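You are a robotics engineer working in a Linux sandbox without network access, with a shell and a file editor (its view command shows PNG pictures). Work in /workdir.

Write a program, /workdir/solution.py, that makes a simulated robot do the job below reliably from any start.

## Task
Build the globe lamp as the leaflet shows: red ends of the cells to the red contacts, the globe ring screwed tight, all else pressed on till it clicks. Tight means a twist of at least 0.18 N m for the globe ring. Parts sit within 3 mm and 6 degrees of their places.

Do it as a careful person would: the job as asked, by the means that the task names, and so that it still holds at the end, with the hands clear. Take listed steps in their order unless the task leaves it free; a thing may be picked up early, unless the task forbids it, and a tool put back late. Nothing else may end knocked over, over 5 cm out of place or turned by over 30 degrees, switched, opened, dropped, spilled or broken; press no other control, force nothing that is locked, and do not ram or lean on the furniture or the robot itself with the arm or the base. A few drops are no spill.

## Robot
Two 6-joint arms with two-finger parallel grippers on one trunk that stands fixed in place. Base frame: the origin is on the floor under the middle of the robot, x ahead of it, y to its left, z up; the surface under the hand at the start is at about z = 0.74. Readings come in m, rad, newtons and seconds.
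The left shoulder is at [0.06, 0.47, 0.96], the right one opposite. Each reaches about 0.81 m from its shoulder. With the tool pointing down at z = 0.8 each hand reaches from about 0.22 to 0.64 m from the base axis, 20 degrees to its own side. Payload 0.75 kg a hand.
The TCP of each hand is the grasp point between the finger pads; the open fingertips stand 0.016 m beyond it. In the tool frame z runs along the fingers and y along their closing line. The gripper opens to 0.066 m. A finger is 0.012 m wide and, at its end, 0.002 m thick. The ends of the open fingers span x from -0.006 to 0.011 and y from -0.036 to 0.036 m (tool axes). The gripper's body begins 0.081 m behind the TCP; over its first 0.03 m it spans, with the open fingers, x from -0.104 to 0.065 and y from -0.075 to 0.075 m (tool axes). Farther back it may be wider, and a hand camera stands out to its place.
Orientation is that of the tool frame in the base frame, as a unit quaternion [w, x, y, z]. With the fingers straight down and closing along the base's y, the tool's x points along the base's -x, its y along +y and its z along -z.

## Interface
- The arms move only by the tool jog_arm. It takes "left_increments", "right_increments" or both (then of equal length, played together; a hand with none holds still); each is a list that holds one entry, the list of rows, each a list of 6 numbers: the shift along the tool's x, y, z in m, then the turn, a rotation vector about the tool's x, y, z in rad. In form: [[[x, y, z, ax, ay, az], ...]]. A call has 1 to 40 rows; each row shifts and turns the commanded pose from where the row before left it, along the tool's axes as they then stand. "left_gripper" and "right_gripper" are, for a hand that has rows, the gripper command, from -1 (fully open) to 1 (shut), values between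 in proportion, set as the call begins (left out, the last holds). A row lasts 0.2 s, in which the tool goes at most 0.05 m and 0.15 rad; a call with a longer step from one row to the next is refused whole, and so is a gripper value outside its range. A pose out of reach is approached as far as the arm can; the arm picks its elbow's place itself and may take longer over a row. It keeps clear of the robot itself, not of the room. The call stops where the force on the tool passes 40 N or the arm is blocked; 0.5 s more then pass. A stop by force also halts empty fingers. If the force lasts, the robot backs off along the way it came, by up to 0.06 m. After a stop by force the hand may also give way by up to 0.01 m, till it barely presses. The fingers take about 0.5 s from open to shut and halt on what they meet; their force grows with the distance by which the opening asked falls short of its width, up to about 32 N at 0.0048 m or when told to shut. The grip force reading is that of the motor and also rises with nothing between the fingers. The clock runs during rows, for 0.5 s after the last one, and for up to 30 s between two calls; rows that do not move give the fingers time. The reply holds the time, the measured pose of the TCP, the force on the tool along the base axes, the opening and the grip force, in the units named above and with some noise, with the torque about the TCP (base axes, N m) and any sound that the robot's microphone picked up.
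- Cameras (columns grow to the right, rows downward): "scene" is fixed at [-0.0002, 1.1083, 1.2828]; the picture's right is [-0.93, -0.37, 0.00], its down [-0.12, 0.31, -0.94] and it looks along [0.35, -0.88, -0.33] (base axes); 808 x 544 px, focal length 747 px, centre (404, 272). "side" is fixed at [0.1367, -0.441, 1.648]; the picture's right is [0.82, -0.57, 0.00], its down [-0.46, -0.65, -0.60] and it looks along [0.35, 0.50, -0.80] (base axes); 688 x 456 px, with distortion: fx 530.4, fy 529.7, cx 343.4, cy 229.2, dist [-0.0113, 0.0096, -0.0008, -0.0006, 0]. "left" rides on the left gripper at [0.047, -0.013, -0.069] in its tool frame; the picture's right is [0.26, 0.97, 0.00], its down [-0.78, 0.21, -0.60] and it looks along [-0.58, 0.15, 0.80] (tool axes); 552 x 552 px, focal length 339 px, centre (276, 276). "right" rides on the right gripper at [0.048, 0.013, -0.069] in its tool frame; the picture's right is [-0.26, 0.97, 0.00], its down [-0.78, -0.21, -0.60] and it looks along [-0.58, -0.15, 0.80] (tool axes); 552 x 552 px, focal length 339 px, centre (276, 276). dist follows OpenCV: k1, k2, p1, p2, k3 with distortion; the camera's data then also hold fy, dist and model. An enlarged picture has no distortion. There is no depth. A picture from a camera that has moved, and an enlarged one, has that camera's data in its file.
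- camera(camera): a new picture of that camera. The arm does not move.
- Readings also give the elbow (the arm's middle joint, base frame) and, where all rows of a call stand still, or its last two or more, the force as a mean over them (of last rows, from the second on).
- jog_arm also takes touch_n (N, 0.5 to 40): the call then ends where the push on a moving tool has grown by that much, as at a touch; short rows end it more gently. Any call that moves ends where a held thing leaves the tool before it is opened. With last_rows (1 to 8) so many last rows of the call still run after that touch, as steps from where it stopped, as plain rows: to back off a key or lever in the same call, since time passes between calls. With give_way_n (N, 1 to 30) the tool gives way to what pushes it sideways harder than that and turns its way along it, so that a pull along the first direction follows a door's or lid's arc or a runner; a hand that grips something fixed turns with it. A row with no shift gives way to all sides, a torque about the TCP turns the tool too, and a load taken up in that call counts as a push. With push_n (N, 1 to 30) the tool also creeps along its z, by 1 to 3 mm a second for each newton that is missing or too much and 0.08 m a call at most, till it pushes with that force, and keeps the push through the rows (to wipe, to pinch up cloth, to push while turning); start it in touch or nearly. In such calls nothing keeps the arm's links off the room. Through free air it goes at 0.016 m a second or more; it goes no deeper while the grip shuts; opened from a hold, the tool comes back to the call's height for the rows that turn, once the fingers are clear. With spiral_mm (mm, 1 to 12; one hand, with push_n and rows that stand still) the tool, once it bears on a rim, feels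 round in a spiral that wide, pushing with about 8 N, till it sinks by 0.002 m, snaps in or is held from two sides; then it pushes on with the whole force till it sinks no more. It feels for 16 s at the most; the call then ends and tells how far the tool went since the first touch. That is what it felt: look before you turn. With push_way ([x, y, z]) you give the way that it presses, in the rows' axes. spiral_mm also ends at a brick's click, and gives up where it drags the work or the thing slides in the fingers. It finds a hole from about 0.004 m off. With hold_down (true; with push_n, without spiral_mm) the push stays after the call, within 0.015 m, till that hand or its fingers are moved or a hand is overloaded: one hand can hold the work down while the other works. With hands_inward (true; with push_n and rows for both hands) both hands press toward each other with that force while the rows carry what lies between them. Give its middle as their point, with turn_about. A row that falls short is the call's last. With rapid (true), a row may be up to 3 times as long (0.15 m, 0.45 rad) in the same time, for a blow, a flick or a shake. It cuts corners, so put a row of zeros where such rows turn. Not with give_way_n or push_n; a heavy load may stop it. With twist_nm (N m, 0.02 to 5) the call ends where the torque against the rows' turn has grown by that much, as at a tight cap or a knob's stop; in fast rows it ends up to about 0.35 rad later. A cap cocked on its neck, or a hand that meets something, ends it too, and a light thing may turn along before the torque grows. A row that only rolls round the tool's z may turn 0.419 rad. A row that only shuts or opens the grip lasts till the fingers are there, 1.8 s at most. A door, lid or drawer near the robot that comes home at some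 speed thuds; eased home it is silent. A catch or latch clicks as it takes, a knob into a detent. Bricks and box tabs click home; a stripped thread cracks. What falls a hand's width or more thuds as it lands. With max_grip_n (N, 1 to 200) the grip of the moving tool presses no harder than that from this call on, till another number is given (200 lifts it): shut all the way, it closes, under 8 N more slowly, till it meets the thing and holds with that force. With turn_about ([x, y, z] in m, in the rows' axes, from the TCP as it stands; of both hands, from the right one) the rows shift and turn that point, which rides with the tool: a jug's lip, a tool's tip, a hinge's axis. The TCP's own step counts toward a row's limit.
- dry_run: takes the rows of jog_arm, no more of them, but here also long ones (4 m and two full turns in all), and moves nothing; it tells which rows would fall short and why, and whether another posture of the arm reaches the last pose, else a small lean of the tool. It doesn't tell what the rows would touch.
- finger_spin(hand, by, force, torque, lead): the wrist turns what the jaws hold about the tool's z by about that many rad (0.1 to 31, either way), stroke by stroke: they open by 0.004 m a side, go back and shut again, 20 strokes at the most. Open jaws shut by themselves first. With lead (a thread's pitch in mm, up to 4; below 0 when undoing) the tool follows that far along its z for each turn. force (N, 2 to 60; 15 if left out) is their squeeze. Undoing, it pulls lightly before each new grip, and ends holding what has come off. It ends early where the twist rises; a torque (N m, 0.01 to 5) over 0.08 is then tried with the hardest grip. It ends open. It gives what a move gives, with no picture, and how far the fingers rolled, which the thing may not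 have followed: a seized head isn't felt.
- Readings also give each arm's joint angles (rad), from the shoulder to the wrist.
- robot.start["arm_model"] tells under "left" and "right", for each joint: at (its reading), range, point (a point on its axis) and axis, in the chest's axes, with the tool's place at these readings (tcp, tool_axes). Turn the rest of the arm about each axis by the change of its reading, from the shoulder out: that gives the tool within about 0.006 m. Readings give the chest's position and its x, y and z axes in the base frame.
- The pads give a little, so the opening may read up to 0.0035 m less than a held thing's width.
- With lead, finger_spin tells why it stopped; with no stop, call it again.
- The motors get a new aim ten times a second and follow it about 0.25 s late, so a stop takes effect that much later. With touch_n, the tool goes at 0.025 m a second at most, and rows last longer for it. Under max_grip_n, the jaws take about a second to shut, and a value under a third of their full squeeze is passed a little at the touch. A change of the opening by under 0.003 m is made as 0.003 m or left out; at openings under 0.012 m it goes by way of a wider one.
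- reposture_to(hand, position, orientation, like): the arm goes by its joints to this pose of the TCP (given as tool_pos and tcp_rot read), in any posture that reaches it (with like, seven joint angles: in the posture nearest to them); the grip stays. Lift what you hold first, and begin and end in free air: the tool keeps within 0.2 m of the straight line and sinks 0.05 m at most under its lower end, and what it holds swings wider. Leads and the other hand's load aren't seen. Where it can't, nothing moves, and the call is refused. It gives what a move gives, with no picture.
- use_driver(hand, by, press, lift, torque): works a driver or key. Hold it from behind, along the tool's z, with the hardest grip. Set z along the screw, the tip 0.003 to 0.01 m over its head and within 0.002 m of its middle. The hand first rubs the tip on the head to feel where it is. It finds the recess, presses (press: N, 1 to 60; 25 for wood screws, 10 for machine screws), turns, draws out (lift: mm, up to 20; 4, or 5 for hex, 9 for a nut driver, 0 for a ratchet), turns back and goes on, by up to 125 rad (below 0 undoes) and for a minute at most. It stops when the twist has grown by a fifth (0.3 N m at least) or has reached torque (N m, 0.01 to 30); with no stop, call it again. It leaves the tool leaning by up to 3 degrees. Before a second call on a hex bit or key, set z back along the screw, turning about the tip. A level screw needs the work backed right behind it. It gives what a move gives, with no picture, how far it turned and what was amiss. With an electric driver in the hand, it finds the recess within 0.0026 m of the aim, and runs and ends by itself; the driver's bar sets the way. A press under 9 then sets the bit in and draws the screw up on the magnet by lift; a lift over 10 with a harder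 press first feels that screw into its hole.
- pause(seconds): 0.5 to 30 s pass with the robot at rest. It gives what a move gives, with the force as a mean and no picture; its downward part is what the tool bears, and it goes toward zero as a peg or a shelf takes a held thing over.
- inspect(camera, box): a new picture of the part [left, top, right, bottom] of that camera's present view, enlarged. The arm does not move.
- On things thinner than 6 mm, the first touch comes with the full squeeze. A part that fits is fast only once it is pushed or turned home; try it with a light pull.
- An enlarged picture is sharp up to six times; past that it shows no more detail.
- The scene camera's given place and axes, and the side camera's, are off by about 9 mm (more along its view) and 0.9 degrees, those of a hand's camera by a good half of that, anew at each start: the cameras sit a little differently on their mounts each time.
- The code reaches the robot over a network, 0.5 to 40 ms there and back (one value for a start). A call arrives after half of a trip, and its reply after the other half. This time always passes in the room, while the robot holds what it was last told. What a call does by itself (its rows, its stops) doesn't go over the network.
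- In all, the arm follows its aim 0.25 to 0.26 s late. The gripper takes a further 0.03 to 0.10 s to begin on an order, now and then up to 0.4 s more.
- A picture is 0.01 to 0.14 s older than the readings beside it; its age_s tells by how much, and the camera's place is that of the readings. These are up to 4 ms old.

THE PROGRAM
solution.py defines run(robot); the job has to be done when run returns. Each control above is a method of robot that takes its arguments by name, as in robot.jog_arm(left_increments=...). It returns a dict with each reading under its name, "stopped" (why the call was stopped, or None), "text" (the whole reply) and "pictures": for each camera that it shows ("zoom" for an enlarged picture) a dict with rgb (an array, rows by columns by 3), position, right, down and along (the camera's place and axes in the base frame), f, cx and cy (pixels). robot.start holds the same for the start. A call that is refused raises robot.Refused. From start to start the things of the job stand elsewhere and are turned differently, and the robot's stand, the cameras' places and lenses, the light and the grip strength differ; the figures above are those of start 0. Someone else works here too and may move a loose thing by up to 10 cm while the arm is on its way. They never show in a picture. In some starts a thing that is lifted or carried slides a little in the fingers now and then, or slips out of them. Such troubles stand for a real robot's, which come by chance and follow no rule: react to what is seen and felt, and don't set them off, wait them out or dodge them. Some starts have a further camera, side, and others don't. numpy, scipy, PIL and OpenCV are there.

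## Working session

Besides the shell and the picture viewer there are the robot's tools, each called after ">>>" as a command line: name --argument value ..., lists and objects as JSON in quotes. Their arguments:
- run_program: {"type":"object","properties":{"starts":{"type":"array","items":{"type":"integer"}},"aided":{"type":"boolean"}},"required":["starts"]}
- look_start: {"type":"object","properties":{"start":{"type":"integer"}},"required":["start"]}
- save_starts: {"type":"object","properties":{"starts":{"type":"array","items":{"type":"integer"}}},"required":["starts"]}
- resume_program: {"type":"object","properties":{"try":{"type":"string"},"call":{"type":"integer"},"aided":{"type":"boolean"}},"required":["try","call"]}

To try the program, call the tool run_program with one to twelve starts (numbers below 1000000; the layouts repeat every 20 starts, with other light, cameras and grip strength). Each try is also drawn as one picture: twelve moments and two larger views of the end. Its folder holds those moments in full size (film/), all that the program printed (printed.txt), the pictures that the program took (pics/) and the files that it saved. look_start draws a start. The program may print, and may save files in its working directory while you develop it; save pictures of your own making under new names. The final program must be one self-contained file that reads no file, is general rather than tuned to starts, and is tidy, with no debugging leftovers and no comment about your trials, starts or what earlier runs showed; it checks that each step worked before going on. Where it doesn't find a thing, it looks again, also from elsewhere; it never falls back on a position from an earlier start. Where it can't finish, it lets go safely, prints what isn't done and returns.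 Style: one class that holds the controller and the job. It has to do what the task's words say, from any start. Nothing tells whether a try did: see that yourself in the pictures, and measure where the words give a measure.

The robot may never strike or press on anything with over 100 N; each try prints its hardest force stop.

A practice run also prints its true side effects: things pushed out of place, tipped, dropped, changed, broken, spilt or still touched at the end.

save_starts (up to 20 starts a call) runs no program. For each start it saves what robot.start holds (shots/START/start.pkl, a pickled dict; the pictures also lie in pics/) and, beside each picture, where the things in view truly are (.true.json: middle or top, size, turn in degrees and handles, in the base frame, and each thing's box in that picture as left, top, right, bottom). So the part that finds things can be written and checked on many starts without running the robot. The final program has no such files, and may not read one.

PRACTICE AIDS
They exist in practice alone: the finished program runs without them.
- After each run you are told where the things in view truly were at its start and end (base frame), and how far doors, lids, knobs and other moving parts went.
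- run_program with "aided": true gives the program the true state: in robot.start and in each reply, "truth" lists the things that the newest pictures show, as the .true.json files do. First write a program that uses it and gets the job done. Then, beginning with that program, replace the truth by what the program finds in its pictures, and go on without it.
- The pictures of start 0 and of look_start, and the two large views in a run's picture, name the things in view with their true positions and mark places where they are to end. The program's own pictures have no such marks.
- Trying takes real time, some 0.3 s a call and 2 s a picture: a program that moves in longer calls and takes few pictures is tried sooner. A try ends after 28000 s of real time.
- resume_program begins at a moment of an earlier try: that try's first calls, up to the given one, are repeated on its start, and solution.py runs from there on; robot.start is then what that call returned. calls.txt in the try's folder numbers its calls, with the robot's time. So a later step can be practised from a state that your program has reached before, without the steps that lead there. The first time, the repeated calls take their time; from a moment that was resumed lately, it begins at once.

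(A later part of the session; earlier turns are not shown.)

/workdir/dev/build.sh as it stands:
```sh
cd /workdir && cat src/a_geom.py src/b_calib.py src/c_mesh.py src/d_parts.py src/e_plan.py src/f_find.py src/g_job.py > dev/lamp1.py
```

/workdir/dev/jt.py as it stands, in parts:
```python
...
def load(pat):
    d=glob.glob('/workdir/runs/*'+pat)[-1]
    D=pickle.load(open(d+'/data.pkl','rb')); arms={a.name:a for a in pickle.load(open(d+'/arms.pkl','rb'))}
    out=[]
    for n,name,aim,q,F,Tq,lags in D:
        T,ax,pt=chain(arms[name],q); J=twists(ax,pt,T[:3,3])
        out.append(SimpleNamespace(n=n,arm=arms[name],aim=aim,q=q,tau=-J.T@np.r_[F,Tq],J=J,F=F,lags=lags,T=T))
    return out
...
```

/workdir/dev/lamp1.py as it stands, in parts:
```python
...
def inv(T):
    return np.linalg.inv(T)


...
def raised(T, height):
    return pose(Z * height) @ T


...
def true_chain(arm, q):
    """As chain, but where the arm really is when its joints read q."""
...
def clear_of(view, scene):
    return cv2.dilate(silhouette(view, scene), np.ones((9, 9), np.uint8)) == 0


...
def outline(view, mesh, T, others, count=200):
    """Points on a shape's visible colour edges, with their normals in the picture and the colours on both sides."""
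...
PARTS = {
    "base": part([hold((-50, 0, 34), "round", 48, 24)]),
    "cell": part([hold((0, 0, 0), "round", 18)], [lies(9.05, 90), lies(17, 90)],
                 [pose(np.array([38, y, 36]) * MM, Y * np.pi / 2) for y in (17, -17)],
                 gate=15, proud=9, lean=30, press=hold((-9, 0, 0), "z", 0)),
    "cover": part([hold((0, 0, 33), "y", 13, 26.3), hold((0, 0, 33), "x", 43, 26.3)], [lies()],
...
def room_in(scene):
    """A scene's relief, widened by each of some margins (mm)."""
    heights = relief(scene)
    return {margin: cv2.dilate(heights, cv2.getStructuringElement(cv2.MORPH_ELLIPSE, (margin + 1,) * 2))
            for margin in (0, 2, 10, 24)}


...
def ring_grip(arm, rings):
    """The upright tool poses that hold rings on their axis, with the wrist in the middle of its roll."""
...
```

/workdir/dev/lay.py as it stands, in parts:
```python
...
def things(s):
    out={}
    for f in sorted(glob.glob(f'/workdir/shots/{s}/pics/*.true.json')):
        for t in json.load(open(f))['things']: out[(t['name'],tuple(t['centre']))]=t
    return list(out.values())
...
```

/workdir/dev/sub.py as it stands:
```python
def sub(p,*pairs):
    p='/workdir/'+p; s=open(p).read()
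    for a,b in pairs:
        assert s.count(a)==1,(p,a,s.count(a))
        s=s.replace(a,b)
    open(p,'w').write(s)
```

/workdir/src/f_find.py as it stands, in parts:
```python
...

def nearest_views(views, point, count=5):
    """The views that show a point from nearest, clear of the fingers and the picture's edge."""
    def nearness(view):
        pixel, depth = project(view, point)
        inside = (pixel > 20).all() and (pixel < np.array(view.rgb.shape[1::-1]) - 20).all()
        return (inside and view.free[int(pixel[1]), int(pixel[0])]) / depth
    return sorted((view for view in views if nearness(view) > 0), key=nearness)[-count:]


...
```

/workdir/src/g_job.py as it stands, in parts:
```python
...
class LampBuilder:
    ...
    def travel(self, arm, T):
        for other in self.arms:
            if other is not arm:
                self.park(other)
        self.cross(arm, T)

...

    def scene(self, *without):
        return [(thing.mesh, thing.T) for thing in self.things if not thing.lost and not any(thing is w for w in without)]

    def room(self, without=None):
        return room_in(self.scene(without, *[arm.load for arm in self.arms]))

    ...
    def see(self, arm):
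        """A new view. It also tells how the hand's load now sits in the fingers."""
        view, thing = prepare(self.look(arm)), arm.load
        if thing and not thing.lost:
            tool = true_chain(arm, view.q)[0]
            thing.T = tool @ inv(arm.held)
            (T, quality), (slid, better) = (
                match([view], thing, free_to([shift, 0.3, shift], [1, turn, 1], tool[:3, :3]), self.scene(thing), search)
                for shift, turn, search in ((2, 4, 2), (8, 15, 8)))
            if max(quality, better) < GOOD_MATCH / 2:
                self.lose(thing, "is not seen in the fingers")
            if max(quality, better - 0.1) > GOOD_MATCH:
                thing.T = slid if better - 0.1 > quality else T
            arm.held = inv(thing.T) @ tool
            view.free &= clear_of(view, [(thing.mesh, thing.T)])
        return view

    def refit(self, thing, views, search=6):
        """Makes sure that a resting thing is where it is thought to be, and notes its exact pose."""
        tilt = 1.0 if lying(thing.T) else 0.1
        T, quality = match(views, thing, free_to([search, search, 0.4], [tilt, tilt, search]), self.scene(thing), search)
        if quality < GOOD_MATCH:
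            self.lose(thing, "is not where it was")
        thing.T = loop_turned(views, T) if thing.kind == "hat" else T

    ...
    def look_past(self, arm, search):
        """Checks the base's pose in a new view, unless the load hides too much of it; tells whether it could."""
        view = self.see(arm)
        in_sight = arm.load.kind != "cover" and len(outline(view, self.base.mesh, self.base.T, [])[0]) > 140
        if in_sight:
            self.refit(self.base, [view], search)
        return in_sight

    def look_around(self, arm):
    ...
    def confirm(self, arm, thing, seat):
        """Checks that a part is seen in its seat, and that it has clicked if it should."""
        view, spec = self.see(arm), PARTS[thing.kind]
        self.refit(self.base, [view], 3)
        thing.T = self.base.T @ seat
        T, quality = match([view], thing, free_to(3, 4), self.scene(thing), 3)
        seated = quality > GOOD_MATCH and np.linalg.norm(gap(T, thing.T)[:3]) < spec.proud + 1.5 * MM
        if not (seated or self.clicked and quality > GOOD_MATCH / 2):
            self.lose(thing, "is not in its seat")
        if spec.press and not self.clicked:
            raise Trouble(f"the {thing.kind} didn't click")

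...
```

```bash
cd /workdir; cat dev/harness.py dev/sol_dev.py dev/brief.sh dev/t12.py dev/t14.py dev/t17.py dev/lay.py
```

```text
from lamp1 import *
import lamp1 as L, resource, pickle, os, time, vis, traceback, glob
np.set_printoptions(precision=1,suppress=True,linewidth=200)
DATA=[]; LOG=None; B=None
def log(*a): print('[%d %.0f]'%(B.robot.n,B.reply['clock']),*a,file=LOG,flush=True)
class Spy:
    def __init__(s,robot): s.r=robot; s.start=robot.start; s.Refused=robot.Refused; s.n=0; s.truth=None
    def __getattr__(s,k):
        f=getattr(s.r,k)
        def g(**kw):
            r=f(**kw); s.n+=1
            extra={k:v for k,v in r.items() if k not in s.start and 'mean force' not in k and 'joints allow' not in k and k not in('pictures','truth','taken')}
            if extra: log('   **',k,extra)
            if 'truth' in r: s.truth=r['truth']
            return r
        return g
def fmt(T): return '%s tilt %.1f yaw %.1f'%(T[:3,3]*1000-(0,0,740),np.degrees(np.arccos(np.clip(T[2,2],-1,1))),np.degrees(np.arctan2(T[1,2],T[0,2]) if lying(T) else heading(T)))
def dgap(A,C): d=gap(A,C); return '%s %s'%(d[:3]*1000,np.degrees(d[3:]))
def match2(views,thing,spread,others,search=6):
    T,q=match(views,thing,spread,others,search)
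    if hasattr(thing,'kind'):
        log('     match',thing.kind,'pic',[v.k for v in views],'s%d q %.2f col %.2f'%(search,q,agreement(views,thing.mesh,T,others)),dgap(T,thing.T))
        if len(views)==1: views[0].asked.append((thing.kind,thing.mesh,thing.T,spread,others,search,T,q))
        for v in views: v.shown[thing.kind]=v.shown.get(thing.kind) if thing.kind in v.shown and v.shown[thing.kind][2]>q-0.05 else (thing.mesh,T,q)
    return T,q
L.match=match2
class Dev(LampBuilder):
    k=0; pending=()
    def flush(s,keep=0):
        while len(s.pending)>keep:
            v,s.pending=s.pending[0],s.pending[1:]
            if v.shown: v.free=clear_of(v,fingers_of(v))
            if v.k>24: cv2.imwrite('o%03d.jpg'%v.k,vis.overlay(L,v,[x[:2] for x in v.shown.values()])[:,:,::-1])
            pickle.dump(dict(png=cv2.imencode('.jpg',v.rgb,[1,97,cv2.IMWRITE_JPEG_SAMPLING_FACTOR,0x111111])[1],arm=v.arm.name,q=v.q,C=v.C,K=v.K,opening=v.opening,asked=v.asked,shown={k:x[1:] for k,x in v.shown.items()}),open('v%03d.pkl'%v.k,'wb'))
    def look(s,arm):
        v=super().look(arm); s.k+=1; v.k=s.k; v.shown={}; v.asked=[]; s.pending+=(v,)
        d=gap(true_chain(arm,v.q)[0],s.tool(arm))[:3]*1000
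        if abs(d).max()>0.3: log('   crept',d)
        if s.k>24: s.flush(3)
        return v
    def persist(s,step,*a):
        s.reply=s.robot.pause(seconds=0.5)
        pickle.dump({k:v for k,v in vars(s).items() if k not in('robot','reply','pending')},open('state%d.pkl'%s.robot.n,'wb')); log('==========',step.__name__,a,'checkpoint',s.robot.n)
        return super().persist(step,*a)
    def state(s,a): return '%s tool %s F %s open %.1f'%(a.name,s.tool(a)[:3,3]*1000-(0,0,740),s.reading(a,'ft_force'),s.reading(a,'opening')*1000)
    def send(s,arm,aims,**o):
        r=super().send(arm,aims,**o); DATA.append((s.robot.n,arm.name,arm.aim,s.joints(arm),s.reading(arm,'ft_force'),s.reading(arm,'ft_torque'),arm.lags.copy()))
        if getattr(s,'verbose',0): log('       .',s.state(arm),'twist %.2f q7 %.2f'%(s.twist(arm),s.joints(arm)[5]),*([dgap(s.tool(arm)@inv(arm.held),s.base.T@s.seat)] if arm.load else []))
        return r
    def bear(s,*a,**k):
        old=getattr(s,'verbose',0); s.verbose=1; arm=a[0]; log('   bear',a[3],s.state(arm),*([dgap(s.tool(arm)@inv(arm.held),s.base.T@s.seat)] if arm.load else []))
        try: return super().bear(*a,**k)
        finally: s.verbose=old
    def stroke(s,arm):
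        s.verbose=1
        try: return super().stroke(arm)
        finally: s.verbose=0
    def settle(s,arm,T,point,*a):
        n=s.robot.n; super().settle(arm,T,point,*a); getattr(s,'verbose',0) or log('   settle',s.robot.n-n,dgap(s.tool(arm)@pose(point),T@pose(point)))
    def grip(s,arm,o):
        super().grip(arm,o)
        if o==0: log('   shut',s.state(arm))
    def spot(s,thing,views):
        super().spot(thing,views); log('  spot',thing.kind,len(views),'LOST' if thing.lost else fmt(thing.T))
    def lose(s,thing,reason): log('LOSE',thing.kind,reason); super().lose(thing,reason)
    def see_ring(s,*a): h=super().see_ring(*a); log('   ring height %.1f'%(h*1000),'base',fmt(s.base.T)); return h
    def pick(s,thing,move):
        log('PICK',thing.kind,move.arm.name,'cost %.1f w %.0f lean %.0f>%.0f'%(move.cost,move.width*1000,np.degrees(lean_of(move.tool)),np.degrees(lean_of(move.goal@move.held))),fmt(thing.T),'->',fmt(move.goal)); return super().pick(thing,move)
    def set_down(s,arm,goal): log('SET_DOWN',arm.load.kind,arm.name,'lean %.0f'%np.degrees(lean_of(goal@arm.held)),fmt(goal)); return super().set_down(arm,goal)
    def insert(s,arm,goal): log('INSERT',arm.load.kind,arm.name,'lean %.0f'%np.degrees(lean_of(goal@arm.held)),fmt(goal)); s.seat=inv(s.base.T)@goal; return super().insert(arm,goal)
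    def press(s,thing): log('PRESS',thing.kind); return super().press(thing)
    def offer(s,*a): h=super().offer(*a); log('   OFFER %.1f'%(h*1000),'clicked' if s.clicked else ''); return h
def print2(*a): print(*a); log('SAY',*a)
L.print=print2
def run(robot,resume=None,skip=0,cls=Dev):
    global LOG,B
    LOG=open('log.txt','w'); t0=time.time()
    if resume:
        B=cls.__new__(cls); vars(B).update(pickle.load(open(resume,'rb'))); B.robot=Spy(robot); B.reply=robot.start
        for t in B.things:
            if t.kind!='base': t.mesh=SHAPES[t.kind]
        real=B.persist; count=iter(range(99)); cls.persist0=cls.persist; cls.persist=lambda s,*a: next(count)<skip or cls.persist0(s,*a)
    else: B=cls(Spy(robot))
    try: B.build()
    except Exception: print(traceback.format_exc()[-900:]); log(traceback.format_exc())
    finally: B.flush(); pickle.dump(DATA,open('data.pkl','wb')); pickle.dump(B.arms,open('arms.pkl','wb')); print('calls',B.robot.n,'pics',B.k,'real %.0f cpu %.0f rss %d'%(time.time()-t0,time.process_time(),resource.getrusage(0).ru_maxrss/1024))
import sys; sys.path.insert(0,'/workdir/dev')
import harness
def run(robot): harness.run(robot)
for d in "$@"; do echo "#### $d"; grep -E "PICK|SET_DOWN|INSERT|OFFER|SAY|PRESS|spot .* [0-9] |\*\* .*stopped|ring height" /workdir/runs/*$d/log.txt | sed -E 's/ +/ /g; s/\.[0-9]?( |\])/\1/g' | awk '/ring height/{r=r" "$5;next} {if(r)print "  ring heights",r; r=""; print}' | cut -c1-150; done
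from exp import *
import lay, sys
np.set_printoptions(precision=2)
def world(S):
    out=[]
    for t in lay.things(S):
        k={**NAMES,'wooden ring':'wooden ring','lamp leaflet':'leaflet'}.get(t['name']); T=flat(*t['centre'][:2],np.radians(t['yaw']))
        if k=='cell': out.append(SimpleNamespace(kind='cell rest',mesh=SHAPES['cell rest'],T=T)); T=T@pose((0,0,0.017),Y*np.pi/2)
        if k=='stick': T=T@pose((0,0,0.0162),Y*np.radians(100.6)); T=pose(-T[:3,2]*(1,1,0)*0.021)@T
        if k=='leaflet': T=T@pose((0,-0.0965,0))
        if k: out.append(SimpleNamespace(kind=k,mesh=SHAPES[k],T=T))
    return out
if __name__=='__main__':
  for S in map(int,sys.argv[1:]):
    st=pickle.load(open(f'/workdir/shots/{S}/start.pkl','rb')); arms=LampBuilder(SimpleNamespace(start=st)).arms
    things=world(S); room=lambda x:room_in([(t.mesh,t.T) for t in things if t is not x]); P=lambda k:[t for t in things if t.kind==k][0]
    base=P('base'); t0=time.time(); m,stay=base_move(arms,base,[t for t in things if t.kind in PARTS and PARTS[t.kind].seats],room)
    out=['base %.1f/%.1f'%(m.cost,stay)]
    if m.cost<stay: out[0]+=' %s l%.0f (%.2f %.2f %.0f)->(%.2f %.2f %.0f)'%(m.arm.name[0],np.degrees(lean_of(m.tool)),*base.T[:2,3],np.degrees(heading(base.T)),*m.goal[:2,3],np.degrees(heading(m.goal))); base.T=m.goal
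    t1=time.time()
    for kind,k in (('cell',0),('cell',1),('cover',0),('stick',0),('globe',0),('ring',0),('hat',0)):
        t=P(kind); o=kind
        for _ in range(4):
            m=next_move(arms,t,base.T@PARTS[kind].seats[k],room(t))
            if m.cost==np.inf: o+=' NONE'; break
            o+=' %s%.1f w%.0f l%.0f>%.0f'%(m.arm.name[0].upper(),m.cost,m.width*1000,np.degrees(lean_of(m.tool)),np.degrees(lean_of(m.goal@m.held))); t.T=m.goal
            if m.final: break
        things=[x for x in things if x is not t]; base.mesh=joined(base.mesh,t.mesh,PARTS[kind].seats[k]); out.append(o)
    print(S,'%.0fs+%.0fs'%(t1-t0,time.time()-t1),' | '.join(out),flush=True)
from exp import *
import sys
N={**NAMES,'wooden ring':'wooden ring','lamp leaflet':'leaflet'}
for S in map(int,sys.argv[1:]):
    d=pickle.load(open(f'cache/views{S}.pkl','rb')); V=[prepare(v) for v in d['views']]; t0=time.time()
    tr=[t for v in V for t in v.truth]+d['truth']; out=[]
    sc,m=sweep([halved(v) for v in V],leaflet_probes(),np.radians(np.arange(-150,-30,2)),[]); scene=[(SHAPES['leaflet'],m@lies())]
    for k in ('base','cover','globe','hat','cell','cell','ring','stick','wooden ring'):
        th=new_thing(k); T,q=locate(V,th,PARTS[k].rests,scene); scene.append((th.mesh,T))
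        if k=='hat': T=loop_turned(nearest_views(V,T[:3,3]),T)
        c=apply(T,middle_of(th.mesh)); t=min([t for t in tr if N.get(t['name'])==k],key=lambda t:np.linalg.norm(c-t['centre']))
        yaw=np.degrees(np.arctan2(T[1,2],T[0,2]) if lying(T) else heading(T))
        out.append('%s %.2f d%.0f'%(k[:4],q,np.linalg.norm((c-t['centre'])[:2])*1000)+(' a%.0f'%((yaw-t['yaw']+180)%360-180) if k not in('globe','ring','wooden ring') else '')+(' z%.1f t%.0f'%(T[2,3]*1000-740,np.degrees(np.arccos(T[2,2]))) if lying(T) else ''))
    print(S,'%.0fs'%(time.time()-t0),' | '.join(out),flush=True)
from views import *
import json
S=pickle.load(open('../runs/029_start33/state198.pkl','rb')); arm=S['arms'][1]
for lim in (1.182,1.222):
 for z in (0.745,0.76):
  best=(0,)
  for q3 in np.arange(0.4,1.4,0.01):
    for q5 in np.arange(-0.1,0.8,0.02):
        T=true_chain(arm,np.array([0.6,lim,q3,0,q5,0]))[0]; p=apply(T,TIP)
        if p[2]<z: best=max(best,(np.hypot(*(p-arm.shoulder)[:2]),q3,q5,np.degrees(lean_of(T))))
  print(lim,z,np.round(best,3).tolist())
for n in range(20):
    th={}
    for f in glob.glob('../shots/%d/pics/*.true.json'%n):
        J=json.load(open(f))
        for t in (J if isinstance(J,list) else J.get('things',J)):
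            th[t['name']+str(t['middle'])]=t
    far=[(min(np.hypot(t['middle'][0]-0.06,t['middle'][1]-y) for y in (0.47,-0.47)),t['name'],t['middle']) for t in th.values() if 'leaf' not in t['name']]
    print(n,[(round(float(d),3),k,m[:2]) for d,k,m in sorted(far)[::-1] if d>0.66])
import json,glob,numpy as np,cv2
def things(s):
    out={}
    for f in sorted(glob.glob(f'/workdir/shots/{s}/pics/*.true.json')):
        for t in json.load(open(f))['things']: out[(t['name'],tuple(t['centre']))]=t
    return list(out.values())
if __name__=='__main__':
    ims=[]
    for s in range(20):
        im=np.full((300,480,3),235,np.uint8); P=lambda x,y:(int(240-y*420),int(330-x*420+20))
        for sy in(1,-1):
            for r,c in((0.57,(150,200,150)),(0.68,(200,200,150))): cv2.circle(im,P(0.06,sy*0.47),int(r*420),c,1)
        cv2.line(im,P(0.195,1),P(0.195,-1),(0,0,0))
        for t in things(s):
            c=np.array(t['centre'][:2]);a=np.radians(t['yaw']);R=np.array([[np.cos(a),-np.sin(a)],[np.sin(a),np.cos(a)]])
            col={'lamp base':(0,180,230),'lamp cell':(200,80,0),'cell cover':(0,0,0),'light stick':(0,160,0),'lamp globe':(200,0,200),'globe ring':(60,60,60),'lamp hat':(0,180,230),'wooden ring':(60,100,160),'cell rest':(60,100,160)}.get(t['name'],(0,0,255))
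            if t['name'] in('lamp globe','globe ring','lamp hat','wooden ring','light stick'): cv2.circle(im,P(*c),int(t['size'][0]*210),col,2)
            else: cv2.polylines(im,[np.array([P(*(c+R@(np.array(k)*t['size'][:2]/2))) for k in((1,1),(1,-1),(-1,-1),(-1,1))])],True,col,2)
            if t['name']=='lamp base': cv2.circle(im,P(*(c+R@[-0.05,0])),10,col,2)
        cv2.putText(im,str(s),(5,25),0,0.8,(0,0,0),2); ims.append(im)
    cv2.imwrite('a.png',np.vstack([np.hstack(ims[i:i+4]) for i in range(0,20,4)]))
```

```bash
cd /workdir/dev; python3 - <<'E'
from sub import sub
sub('src/g_job.py',('''        return room_in(self.scene(without, *[arm.load for arm in self.arms]))''','''        moving = [without] + [arm.load for arm in self.arms]
        return room_in([(thing.mesh, thing.T) for thing in self.things
                        if thing.T is not None and not any(thing is other for other in moving)])'''),
('''    def scene(self, *without):
        return [(thing.mesh, thing.T) for thing in self.things if not thing.lost and not any(thing is w for w in without)]''','''    def scene(self, without=None):
        return [(thing.mesh, thing.T) for thing in self.things if not thing.lost and thing is not without]'''))
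E
sh build.sh; ls cache | head -40; cat ../src/b_calib.py
```

```text
cal15.pkl
cal20.pkl
cal21.pkl
cal22.pkl
cal23.pkl
cal24.pkl
cal25.pkl
cal26.pkl
cal27.pkl
cal28.pkl
cal29.pkl
cal3.pkl
cal7.pkl
colours.pkl
s7base.pkl
s7cover.pkl
s7cover_arms.pkl
s7globe.pkl
s7globe_arms.pkl
s7hat.pkl
s7hat_arms.pkl
s7overcover.pkl
s7overcover_arms.pkl
s7overhat.pkl
s7overhat_arms.pkl
s7ring.pkl
s7ring_arms.pkl
s7snug.pkl
s7snug_arms.pkl
s7stick.pkl
s7tight.pkl
s7tight_arms.pkl
survey15.pkl
views20.pkl
views21.pkl
views22.pkl
views23.pkl
views24.pkl
views25.pkl
views26.pkl


# ---------------------------------------------------------------- pictures
# A view holds a picture (rgb), its intrinsics (K), its camera pose (C), its arm and that arm's joints.

MAP_CORNER, MAP_STEP, MAP_SHAPE = np.array([0.1, -0.75]), 1.0 * MM, (800, 1500)


def project(view, points):
    """Pixels and depths of points of the base frame."""
    local = (np.asarray(points) - view.C[:3, 3]) @ view.C[:3, :3]
    depth = local[..., 2]
    return local[..., :2] / np.maximum(depth, 1e-3)[..., None] * view.K[0, 0] + view.K[:2, 2], depth


def rays(view, pixels):
    local = (np.asarray(pixels, float) - view.K[:2, 2]) / view.K[0, 0]
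    return local @ view.C[:3, :2].T + view.C[:3, 2]


def on_plane(view, pixels, z=TABLE):
    d = rays(view, pixels)
    return view.C[:3, 3] + d * (z - view.C[2, 3]) / d[..., 2:]


def map_points(step=1, z=TABLE):
    rows, cols = np.mgrid[:MAP_SHAPE[0]:step, :MAP_SHAPE[1]:step] * MAP_STEP
    return np.dstack([rows + MAP_CORNER[0], cols + MAP_CORNER[1], np.full(rows.shape, z)])


def map_to_picture(view, z=TABLE, step=1):
    """The homography from a map of the plane at height z (rows along x) to a view's picture."""
    x, y, height = np.r_[MAP_CORNER, z] - view.C[:3, 3]
    s = MAP_STEP * step
    return view.K @ view.C[:3, :3].T @ np.array([[0, s, x], [s, 0, y], [0, 0, height]])


def to_map(view, image, z=TABLE, step=1):
    """An image of the view's size as seen from straight above on the plane at height z."""
    H = map_to_picture(view, z, step)
    shape = (MAP_SHAPE[0] // step, MAP_SHAPE[1] // step)
    out = cv2.warpPerspective(image, H, shape[::-1], flags=cv2.INTER_LINEAR | cv2.WARP_INVERSE_MAP)
    ahead = np.float32(H[2, 0] * np.arange(shape[1])) + np.float32(H[2, 1] * np.arange(shape[0]) + H[2, 2])[:, None] > 0.02
    return cv2.copyTo(out, ahead.view(np.uint8))


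def steep(view, limit):
    """Which pixels look down within a limit (the cosine to the vertical)."""
    rows, cols = np.indices(view.rgb.shape[:2])
    return unit(rays(view, np.dstack([cols, rows])))[..., 2] < -limit


def table_colour(views):
    """The commonest lit colour straight under the cameras."""
    seen = np.vstack([v.rgb[:140:4, ::4].reshape(-1, 3) for v in views]).astype(float)
    return np.median(seen[seen.max(1) > 60], axis=0)


def table_mask(view, colour):
    ratio = np.log((cv2.GaussianBlur(view.rgb, (0, 0), 1.5) + 4.0) / (colour + 4))
    like = (np.ptp(ratio, axis=2) < 0.3) & (np.abs(ratio.mean(2)) < 0.8)
    closed = cv2.morphologyEx(like.astype(np.uint8), cv2.MORPH_CLOSE, np.ones((9, 9), np.uint8))
    return cv2.erode(closed, np.ones((7, 7), np.uint8)) & steep(view, 0.43)


def grain(view, mask):
    """The table's grain on the map, and where it is valid."""
    valid = (to_map(view, mask.astype(np.float32)) > 0.99).astype(np.float32)
    grey = to_map(view, np.log(cv2.GaussianBlur(view.rgb.sum(2, dtype=np.float32), (0, 0), 0.7) + 30)) * valid
    fine, coarse = (cv2.GaussianBlur(grey, (0, 0), s) / (cv2.GaussianBlur(valid, (0, 0), s) + 1e-6) for s in (0.9, 8))
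    return np.clip(128 + 950 * (fine - coarse) * valid, 0, 255).astype(np.uint8), valid.astype(np.uint8)


def map_pixels(view, spots):
    return cv2.perspectiveTransform(np.asarray(spots, float)[None], map_to_picture(view))[0]


def rough_matches(views, grains):
    """Pixel pairs of the same spots of the table, for camera poses that are still degrees off."""
    sift, matcher, found, pairs = cv2.SIFT_create(1200, contrastThreshold=0.02), cv2.BFMatcher(), [], []
    for image, valid in grains:
        keys = {k.pt: cv2.KeyPoint(*k.pt, k.size, 0, k.response, k.octave)
                for k in sift.detect(image, cv2.erode(valid, np.ones((11, 11), np.uint8)))}
        keys, descriptors = sift.compute(image, list(keys.values()))
        found.append((np.array([k.pt for k in keys]), descriptors))
    for i, (a, first) in enumerate(found):
        for j, (b, second) in enumerate(found[:i]):
            if min(len(a), len(b)) < 20:
                continue
            good = np.array([(m.queryIdx, m.trainIdx) for m, other in matcher.knnMatch(first, second, 2)
                             if m.distance < 0.8 * other.distance
                             and np.abs(a[m.queryIdx] - b[m.trainIdx]).max() * MAP_STEP < 0.1])
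            if len(good) >= 12:
                _, agree = cv2.findHomography(a[good[:, 0]], b[good[:, 1]], cv2.RANSAC, 1.5)
                good = good[agree[:, 0] > 0]
            if len(good) >= 12:
                pairs.append((i, j, map_pixels(views[i], a[good[:, 0]]), map_pixels(views[j], b[good[:, 1]])))
    return pairs


def fine_matches(views, grains):
    """Many exact pixel pairs, for camera poses that are nearly right."""
    inner = [cv2.erode(valid, np.ones((31, 31), np.uint8))[::16, ::16] > 0 for _, valid in grains]
    pairs = []
    for i in range(len(views)):
        for j in range(i):
            a = np.argwhere(inner[i] & inner[j])[:, ::-1].astype(np.float32) * 16
            if len(a) < 6:
                continue
            b, ok, error = cv2.calcOpticalFlowPyrLK(grains[i][0], grains[j][0], a, None, winSize=(29, 29), maxLevel=0)
            good = (ok[:, 0] > 0) & (np.abs(a - b).max(1) < 4) & (error[:, 0] <= np.percentile(error, 85))
            if good.sum() >= 5:
                pairs.append((i, j, map_pixels(views[i], a[good]), map_pixels(views[j], b[good])))
    return pairs


def ground_shift(view, pixels):
    """Where pixels lie on the table, and how that moves with the camera."""
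    points = on_plane(view, pixels)
    d = points - view.C[:3, 3]
    slide = np.concatenate([np.broadcast_to(np.eye(2), (len(d), 2, 2)), -d[:, :2, None] / d[:, 2:, None]], 2)
    return points[:, :2], np.concatenate([slide, np.cross(d[:, None], slide)], 2)


def adjust(arms, views, pairs, scales):
    """Finds the arms' errors and the views' poses that make the matches agree; gives the median miss."""
    count, size = 6 * len(views), len(ERROR_SPREAD)
    own = {arm.name: count + size * k + np.arange(size) for k, arm in enumerate(arms)}
    stray = 1 / np.repeat([0.3 * MM, 0.0012], 3)
    misses = [np.array([np.inf])]
    for scale in scales:
        H, g, misses = np.zeros((count + size * len(arms),) * 2), np.zeros(count + size * len(arms)), misses[:1]

        def add(index, J, residual):
            H[np.ix_(index, index)] += J.T @ J
            g[index] += J.T @ residual

        for i, j, a, b in pairs:
            (first, Ja), (second, Jb) = ground_shift(views[i], a), ground_shift(views[j], b)
            residual, J = first - second, np.concatenate([Ja, -Jb], 2)
            heights = views[i].C[2, 3] + views[j].C[2, 3] - 2 * TABLE
            J[:, :, [2, 8]] -= residual[:, :, None] / heights
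            misses.append(np.linalg.norm(residual, axis=1))
            spread = scale * heights / 0.5
            weight = np.sqrt(cauchy(misses[-1], spread)) / (2 * spread)
            add(np.r_[6 * i:6 * i + 6, 6 * j:6 * j + 6], (J * weight[:, None, None]).reshape(-1, 12),
                (residual * weight[:, None]).ravel())
        for i, view in enumerate(views):
            C, J = camera_model(view.arm, view.q)
            add(np.r_[6 * i:6 * i + 6, own[view.arm.name]], np.hstack([np.eye(6), -J]) * stray[:, None],
                gap(view.C, C) * stray)
        for arm in arms:
            add(own[arm.name], np.diag(1 / ERROR_SPREAD), arm.errors / ERROR_SPREAD)
        step = -np.linalg.solve(H, g)
        for i, view in enumerate(views):
            view.C = nudged(view.C, step[6 * i:6 * i + 6])
        for arm in arms:
            arm.errors = arm.errors + step[own[arm.name]]
    return np.median(np.concatenate(misses))


def calibrate(arms, views):
    """Learns the arms' errors from the table's grain; gives the median miss of the matches."""
    colour = table_colour(views)
    masks = [table_mask(view, colour) for view in views]
    for match, scales in ((rough_matches, np.geomspace(30, 0.6, 10)), (fine_matches, np.geomspace(1, 0.35, 5))):
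        pairs = match(views, [grain(view, mask) for view, mask in zip(views, masks)])
        miss = adjust(arms, views, pairs, scales * MM)
    return miss
```

```bash
cd /workdir/dev; (timeout 500 python3 t14.py 20 22 & timeout 500 python3 t14.py 21 23 & wait); cp lamp1.py ../solution.py; nproc
```

```text
21 19s base 0.91 d5 a-0 | cove 0.90 d3 a-1 | glob 1.00 d3 | hat 0.92 d5 a-177 | cell 0.80 d3 a0 z17.3 t90 | cell 0.91 d3 a0 z17.3 t90 | ring 0.82 d6 | stic 0.81 d6 a-40 z16.2 t101 | wood 0.62 d5
20 20s base 0.94 d5 a0 | cove 0.92 d6 a-180 | glob 1.00 d5 | hat 0.90 d6 a1 | cell 0.87 d4 a0 z17.1 t90 | cell 0.86 d4 a0 z17.1 t90 | ring 0.86 d7 | stic 0.89 d7 a-100 z16.9 t89 | wood 0.60 d6
22 19s base 0.94 d5 a0 | cove 0.93 d6 a0 | glob 1.00 d4 | hat 0.95 d4 a0 | cell 0.96 d5 a0 z17.1 t90 | cell 0.96 d5 a0 z17.4 t90 | ring 0.77 d3 | stic 0.88 d5 a-58 z16.4 t100 | wood 0.73 d4
23 20s base 0.84 d4 a-1 | cove 0.96 d8 a-0 | glob 1.00 d7 | hat 0.93 d6 a177 | cell 0.93 d4 a-0 z16.9 t90 | cell 0.93 d5 a-0 z17.0 t90 | ring 0.64 d4 | stic 0.86 d7 a-55 z16.9 t101 | wood 0.72 d6
2
```

>>> run_program --starts '[41,42]'

```text
start 41: the program ran to its end; ended at 1046 s after 596 calls; force stops 0; side effects: none; picture: runs/030_start41/film.png
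truly, at the start (base frame, m): lamp base middle [0.626, 0.117, 0.761], turned -89.0 degrees; lamp globe middle [0.503, -0.108, 0.78], turned 82.0 degrees; lamp cell middle [0.362, -0.021, 0.757], turned -139.0 degrees; lamp cell middle [0.391, -0.054, 0.757], turned -139.0 degrees; cell cover middle [0.481, -0.234, 0.759], turned 122.0 degrees; light stick middle [0.434, 0.313, 0.753], turned 106.0 degrees; globe ring middle [0.696, 0.267, 0.749], turned 168.0 degrees; lamp hat middle [0.437, 0.184, 0.756], turned 6.0 degrees; cell rest middle [0.375, -0.036, 0.746], turned -139.0 degrees; wooden ring middle [0.544, 0.245, 0.745], turned -103.0 degrees
truly, at the end (base frame, m): lamp base middle [0.332, 0.087, 0.761], turned -147.0 degrees; lamp globe middle [0.375, 0.113, 0.817], turned 80.0 degrees; lamp cell middle [0.31, 0.051, 0.776], turned -147.0 degrees; lamp cell middle [0.292, 0.08, 0.776], turned -147.0 degrees; cell cover middle [0.301, 0.066, 0.784], turned -149.0 degrees; light stick middle [0.375, 0.113, 0.791], turned 55.0 degrees; globe ring middle [0.375, 0.113, 0.779], turned 106.0 degrees; lamp hat middle [0.375, 0.113, 0.865], turned 34.0 degrees
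Trouble: the ring is not seen in the fingers
Trouble: the ring is not seen in the fingers
The lamp is built.

start 42: the program ran to its end; ended at 839 s after 486 calls; force stops 0; side effects: none; picture: runs/030_start42/film.png
truly, at the start (base frame, m): lamp base middle [0.487, -0.21, 0.761], turned 5.0 degrees; lamp globe middle [0.344, -0.127, 0.78], turned 131.0 degrees; lamp cell middle [0.547, -0.368, 0.757], turned -67.0 degrees; lamp cell middle [0.587, -0.351, 0.757], turned -67.0 degrees; cell cover middle [0.536, -0.519, 0.759], turned -101.0 degrees; light stick middle [0.521, -0.101, 0.753], turned 103.0 degrees; globe ring middle [0.326, 0.163, 0.749], turned -108.0 degrees; lamp hat middle [0.551, 0.077, 0.756], turned 122.0 degrees; wooden ring middle [0.465, 0.005, 0.745], turned -96.0 degrees; cell rest middle [0.566, -0.36, 0.746], turned -67.0 degrees
truly, at the end (base frame, m): lamp base middle [0.351, -0.258, 0.761], turned 2.0 degrees; lamp globe middle [0.301, -0.259, 0.817], turned 125.0 degrees; lamp cell middle [0.389, -0.239, 0.776], turned 2.0 degrees; lamp cell middle [0.39, -0.273, 0.776], turned 2.0 degrees; cell cover middle [0.389, -0.256, 0.784], turned -177.0 degrees; light stick middle [0.302, -0.26, 0.791], turned -65.0 degrees; globe ring middle [0.301, -0.259, 0.779], turned 167.0 degrees; lamp hat middle [0.301, -0.259, 0.865], turned 1.0 degrees; cell rest middle [0.567, -0.36, 0.746], turned -67.0 degrees
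The lamp is built.
```

View /workdir/runs/030_start41/film.png

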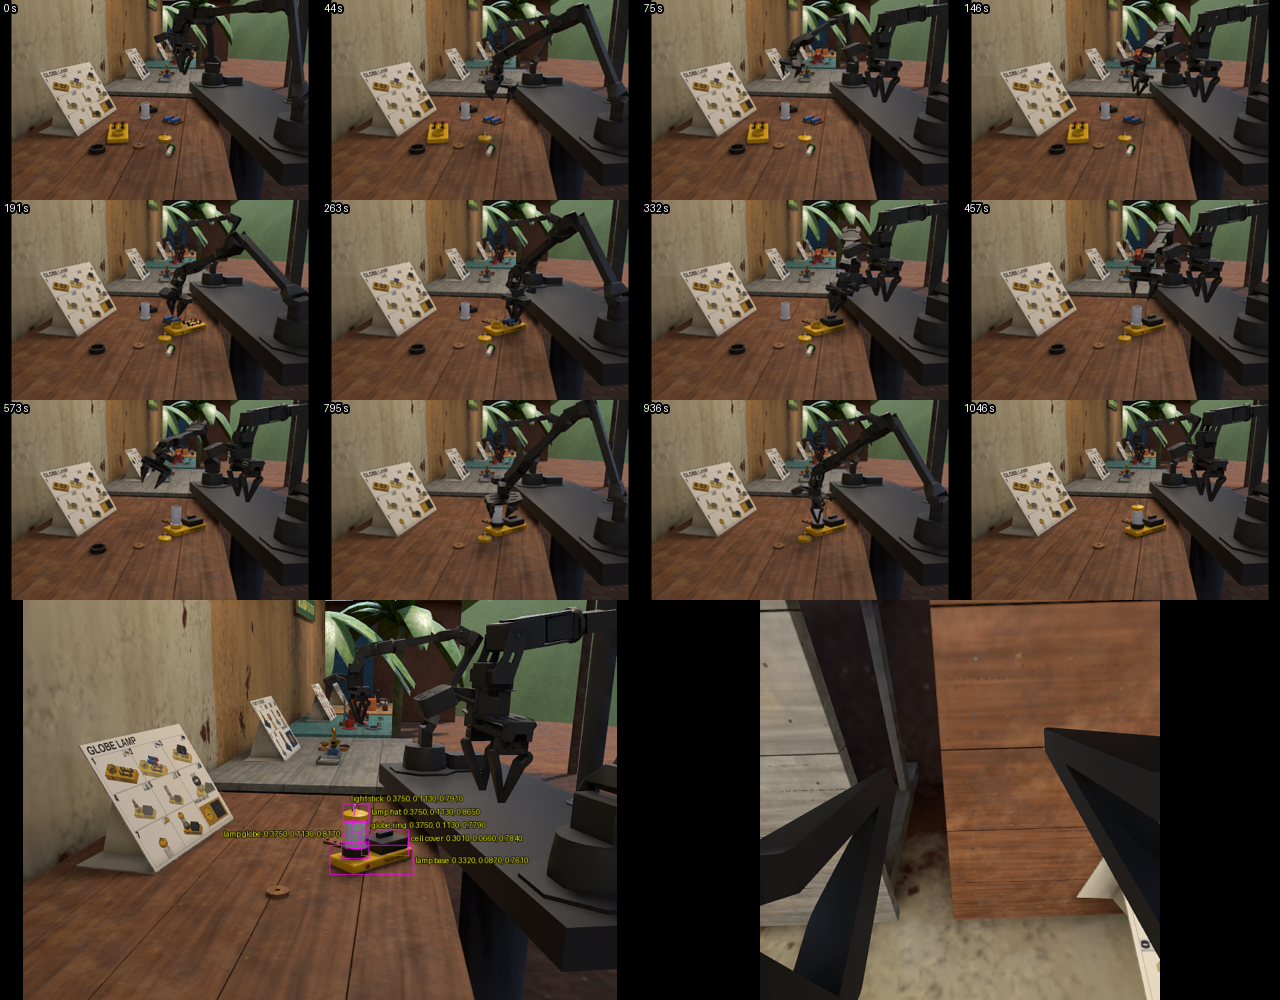

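```bash
cd /workdir/runs/030_start41; ls; ls pics | wc -l; ls pics | tail -5; grep -c . calls.txt; sed -n 330,336p calls.txt | cut -c1-200
```

```text
calls.txt
film
film.png
pics
printed.txt
solution.py
222
619_left.png
622_left.json
622_left.png
643_left.json
643_left.png
596
330 599.9 s jog_arm
331 600.9 s jog_arm
332 601.8 s jog_arm
333 603.2 s jog_arm
334 605.0 s jog_arm
335 605.0 s camera
336 614.4 s jog_arm
```

```bash
cd /workdir/runs/030_start41; grep camera calls.txt | awk '$2>470 && $2<800' | tr '\n' ';'; echo; ls pics/*.png | tr '\n' ' ' | sed 's/pics\///g; s/.png//g' | cut -c500-; cat > /workdir/dev/pm.py <<'E'
import sys,glob,cv2,numpy as np,os
d,a,b,cols,size=sys.argv[1],*map(int,sys.argv[2:6]); ims=[]
for f in sorted(glob.glob(f'/workdir/runs/{d}/pics/*.png')):
    n=int(os.path.basename(f).split('_')[0])
    if a<=n<=b: im=cv2.resize(cv2.imread(f),(size,size),interpolation=cv2.INTER_AREA); cv2.putText(im,os.path.basename(f)[:-4],(3,14),0,0.45,(0,255,255),1); ims.append(im)
while len(ims)%cols: ims.append(0*ims[0])
cv2.imwrite('/workdir/dev/a.jpg',np.vstack([np.hstack(ims[i:i+cols]) for i in range(0,len(ims),cols)]))
E
python3 /workdir/dev/pm.py 030_start41 315 420 7 190
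```

```text
267 474.8 s camera;269 476.7 s camera;277 485.8 s camera;280 501.4 s camera;283 507.4 s camera;304 533.2 s camera;307 551.1 s camera;313 558.8 s camera;317 573.3 s camera;320 581.2 s camera;322 583.7 s camera;325 594.2 s camera;327 595.9 s camera;335 605.0 s camera;338 620.4 s camera;341 626.1 s camera;368 657.4 s camera;371 675.0 s camera;377 682.6 s camera;381 697.4 s camera;384 705.3 s camera;386 707.7 s camera;389 713.5 s camera;391 715.1 s camera;399 724.4 s camera;401 731.2 s camera;404 736.5 s camera;416 750.4 s camera;447 786.2 s camera;451 791.5 s camera;
221_left 224_left 232_left 236_left 239_left 255_left 259_right 261_right 269_right 271_right 274_right 293_right 298_right 303_left 305_left 314_left 317_left 321_left 342_left 346_left 352_left 357_right 360_left 362_left 365_left 367_left 376_left 379_left 382_left 410_left 414_left 420_left 424_right 427_left 429_left 433_left 435_left 443_left 445_left 448_left 460_left 492_left 496_left 501_left 503_left 524_left 527_left 544_left 547_left 563_left 567_left 603_left 608_left 610_left 617_left 619_left 622_left 643_left 
```

View /workdir/dev/a.jpg

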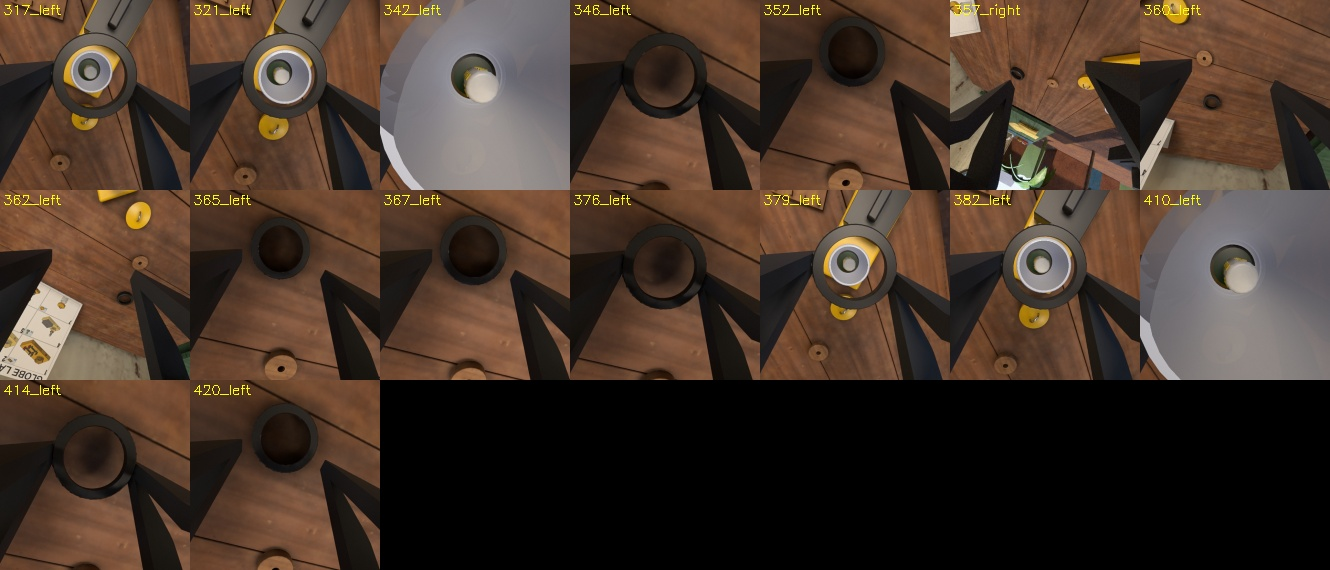

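```bash
cd /workdir/dev; python3 - <<'E'
from sub import sub
sub('src/f_find.py',('''def nearest_views(''','''def in_sight(view, thing, others, least=80):
    """Whether a view should show enough of a thing's outline to fit it."""
    return len(outline(view, thing.mesh, thing.T, others)[0]) > least


def nearest_views('''))
sub('src/g_job.py',('''        if thing and not thing.lost:
            tool = true_chain(arm, view.q)[0]
            thing.T = tool @ inv(arm.held)
''','''        if not thing or thing.lost:
            return view
        tool = true_chain(arm, view.q)[0]
        thing.T = tool @ inv(arm.held)
        if in_sight(view, thing, self.scene(thing)):
'''),('''            arm.held = inv(thing.T) @ tool
            view.free &= clear_of(view, [(thing.mesh, thing.T)])
''','''            arm.held = inv(thing.T) @ tool
        view.free &= clear_of(view, [(thing.mesh, thing.T)])
'''),('''        in_sight = arm.load.kind != "cover" and len(outline(view, self.base.mesh, self.base.T, [])[0]) > 140
        if in_sight:
            self.refit(self.base, [view], search)
        return in_sight
''','''        shown = arm.load.kind != "cover" and in_sight(view, self.base, [], 140)
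        if shown:
            self.refit(self.base, [view], search)
        return shown
'''),('''        view, spec = self.see(arm), PARTS[thing.kind]
        self.refit(self.base, [view], 3)
''','''        view, spec = self.see(arm), PARTS[thing.kind]
        if not in_sight(view, thing, self.scene(thing)):
            self.travel(arm, raised(ring_grip(arm, thing.T), 0.1))
            view = self.see(arm)
        self.refit(self.base, [view], 3)
'''))
E
sh build.sh; python3 - <<'E'
import lay,numpy as np
for n in range(20):
    far=[(min(np.hypot(t['centre'][0]-0.06,t['centre'][1]-y) for y in (0.47,-0.47)),t['name'],t['centre']) for t in lay.things(n) if 'leaf' not in t['name'] and 'wood' not in t['name'] and 'rest' not in t['name']]
    print(n,[(round(float(d),3),k,m[:2]) for d,k,m in sorted(far)[::-1] if d>0.65])
E
cp sol_dev.py ../solution.py
```

```text
0 []
1 [(0.669, 'globe ring', [0.697, 0.267]), (0.668, 'lamp base', [0.626, 0.116])]
2 []
3 []
4 [(0.698, 'light stick', [0.617, 0.05])]
5 [(0.667, 'lamp base', [0.543, -0.01])]
6 [(0.699, 'lamp globe', [0.708, 0.207]), (0.691, 'light stick', [0.588, 0.024])]
7 [(0.673, 'globe ring', [0.626, 0.106])]
8 [(0.679, 'lamp globe', [0.617, -0.082])]
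9 [(0.689, 'lamp hat', [0.657, 0.127]), (0.67, 'cell cover', [0.645, -0.144])]
10 [(0.689, 'globe ring', [0.686, 0.183])]
11 []
12 [(0.661, 'lamp globe', [0.586, 0.069])]
13 [(0.732, 'light stick', [0.649, -0.035])]
14 []
15 [(0.713, 'light stick', [0.611, 0.017]), (0.702, 'lamp hat', [0.64, -0.074])]
16 [(0.68, 'light stick', [0.619, 0.083])]
17 []
18 []
19 []
```

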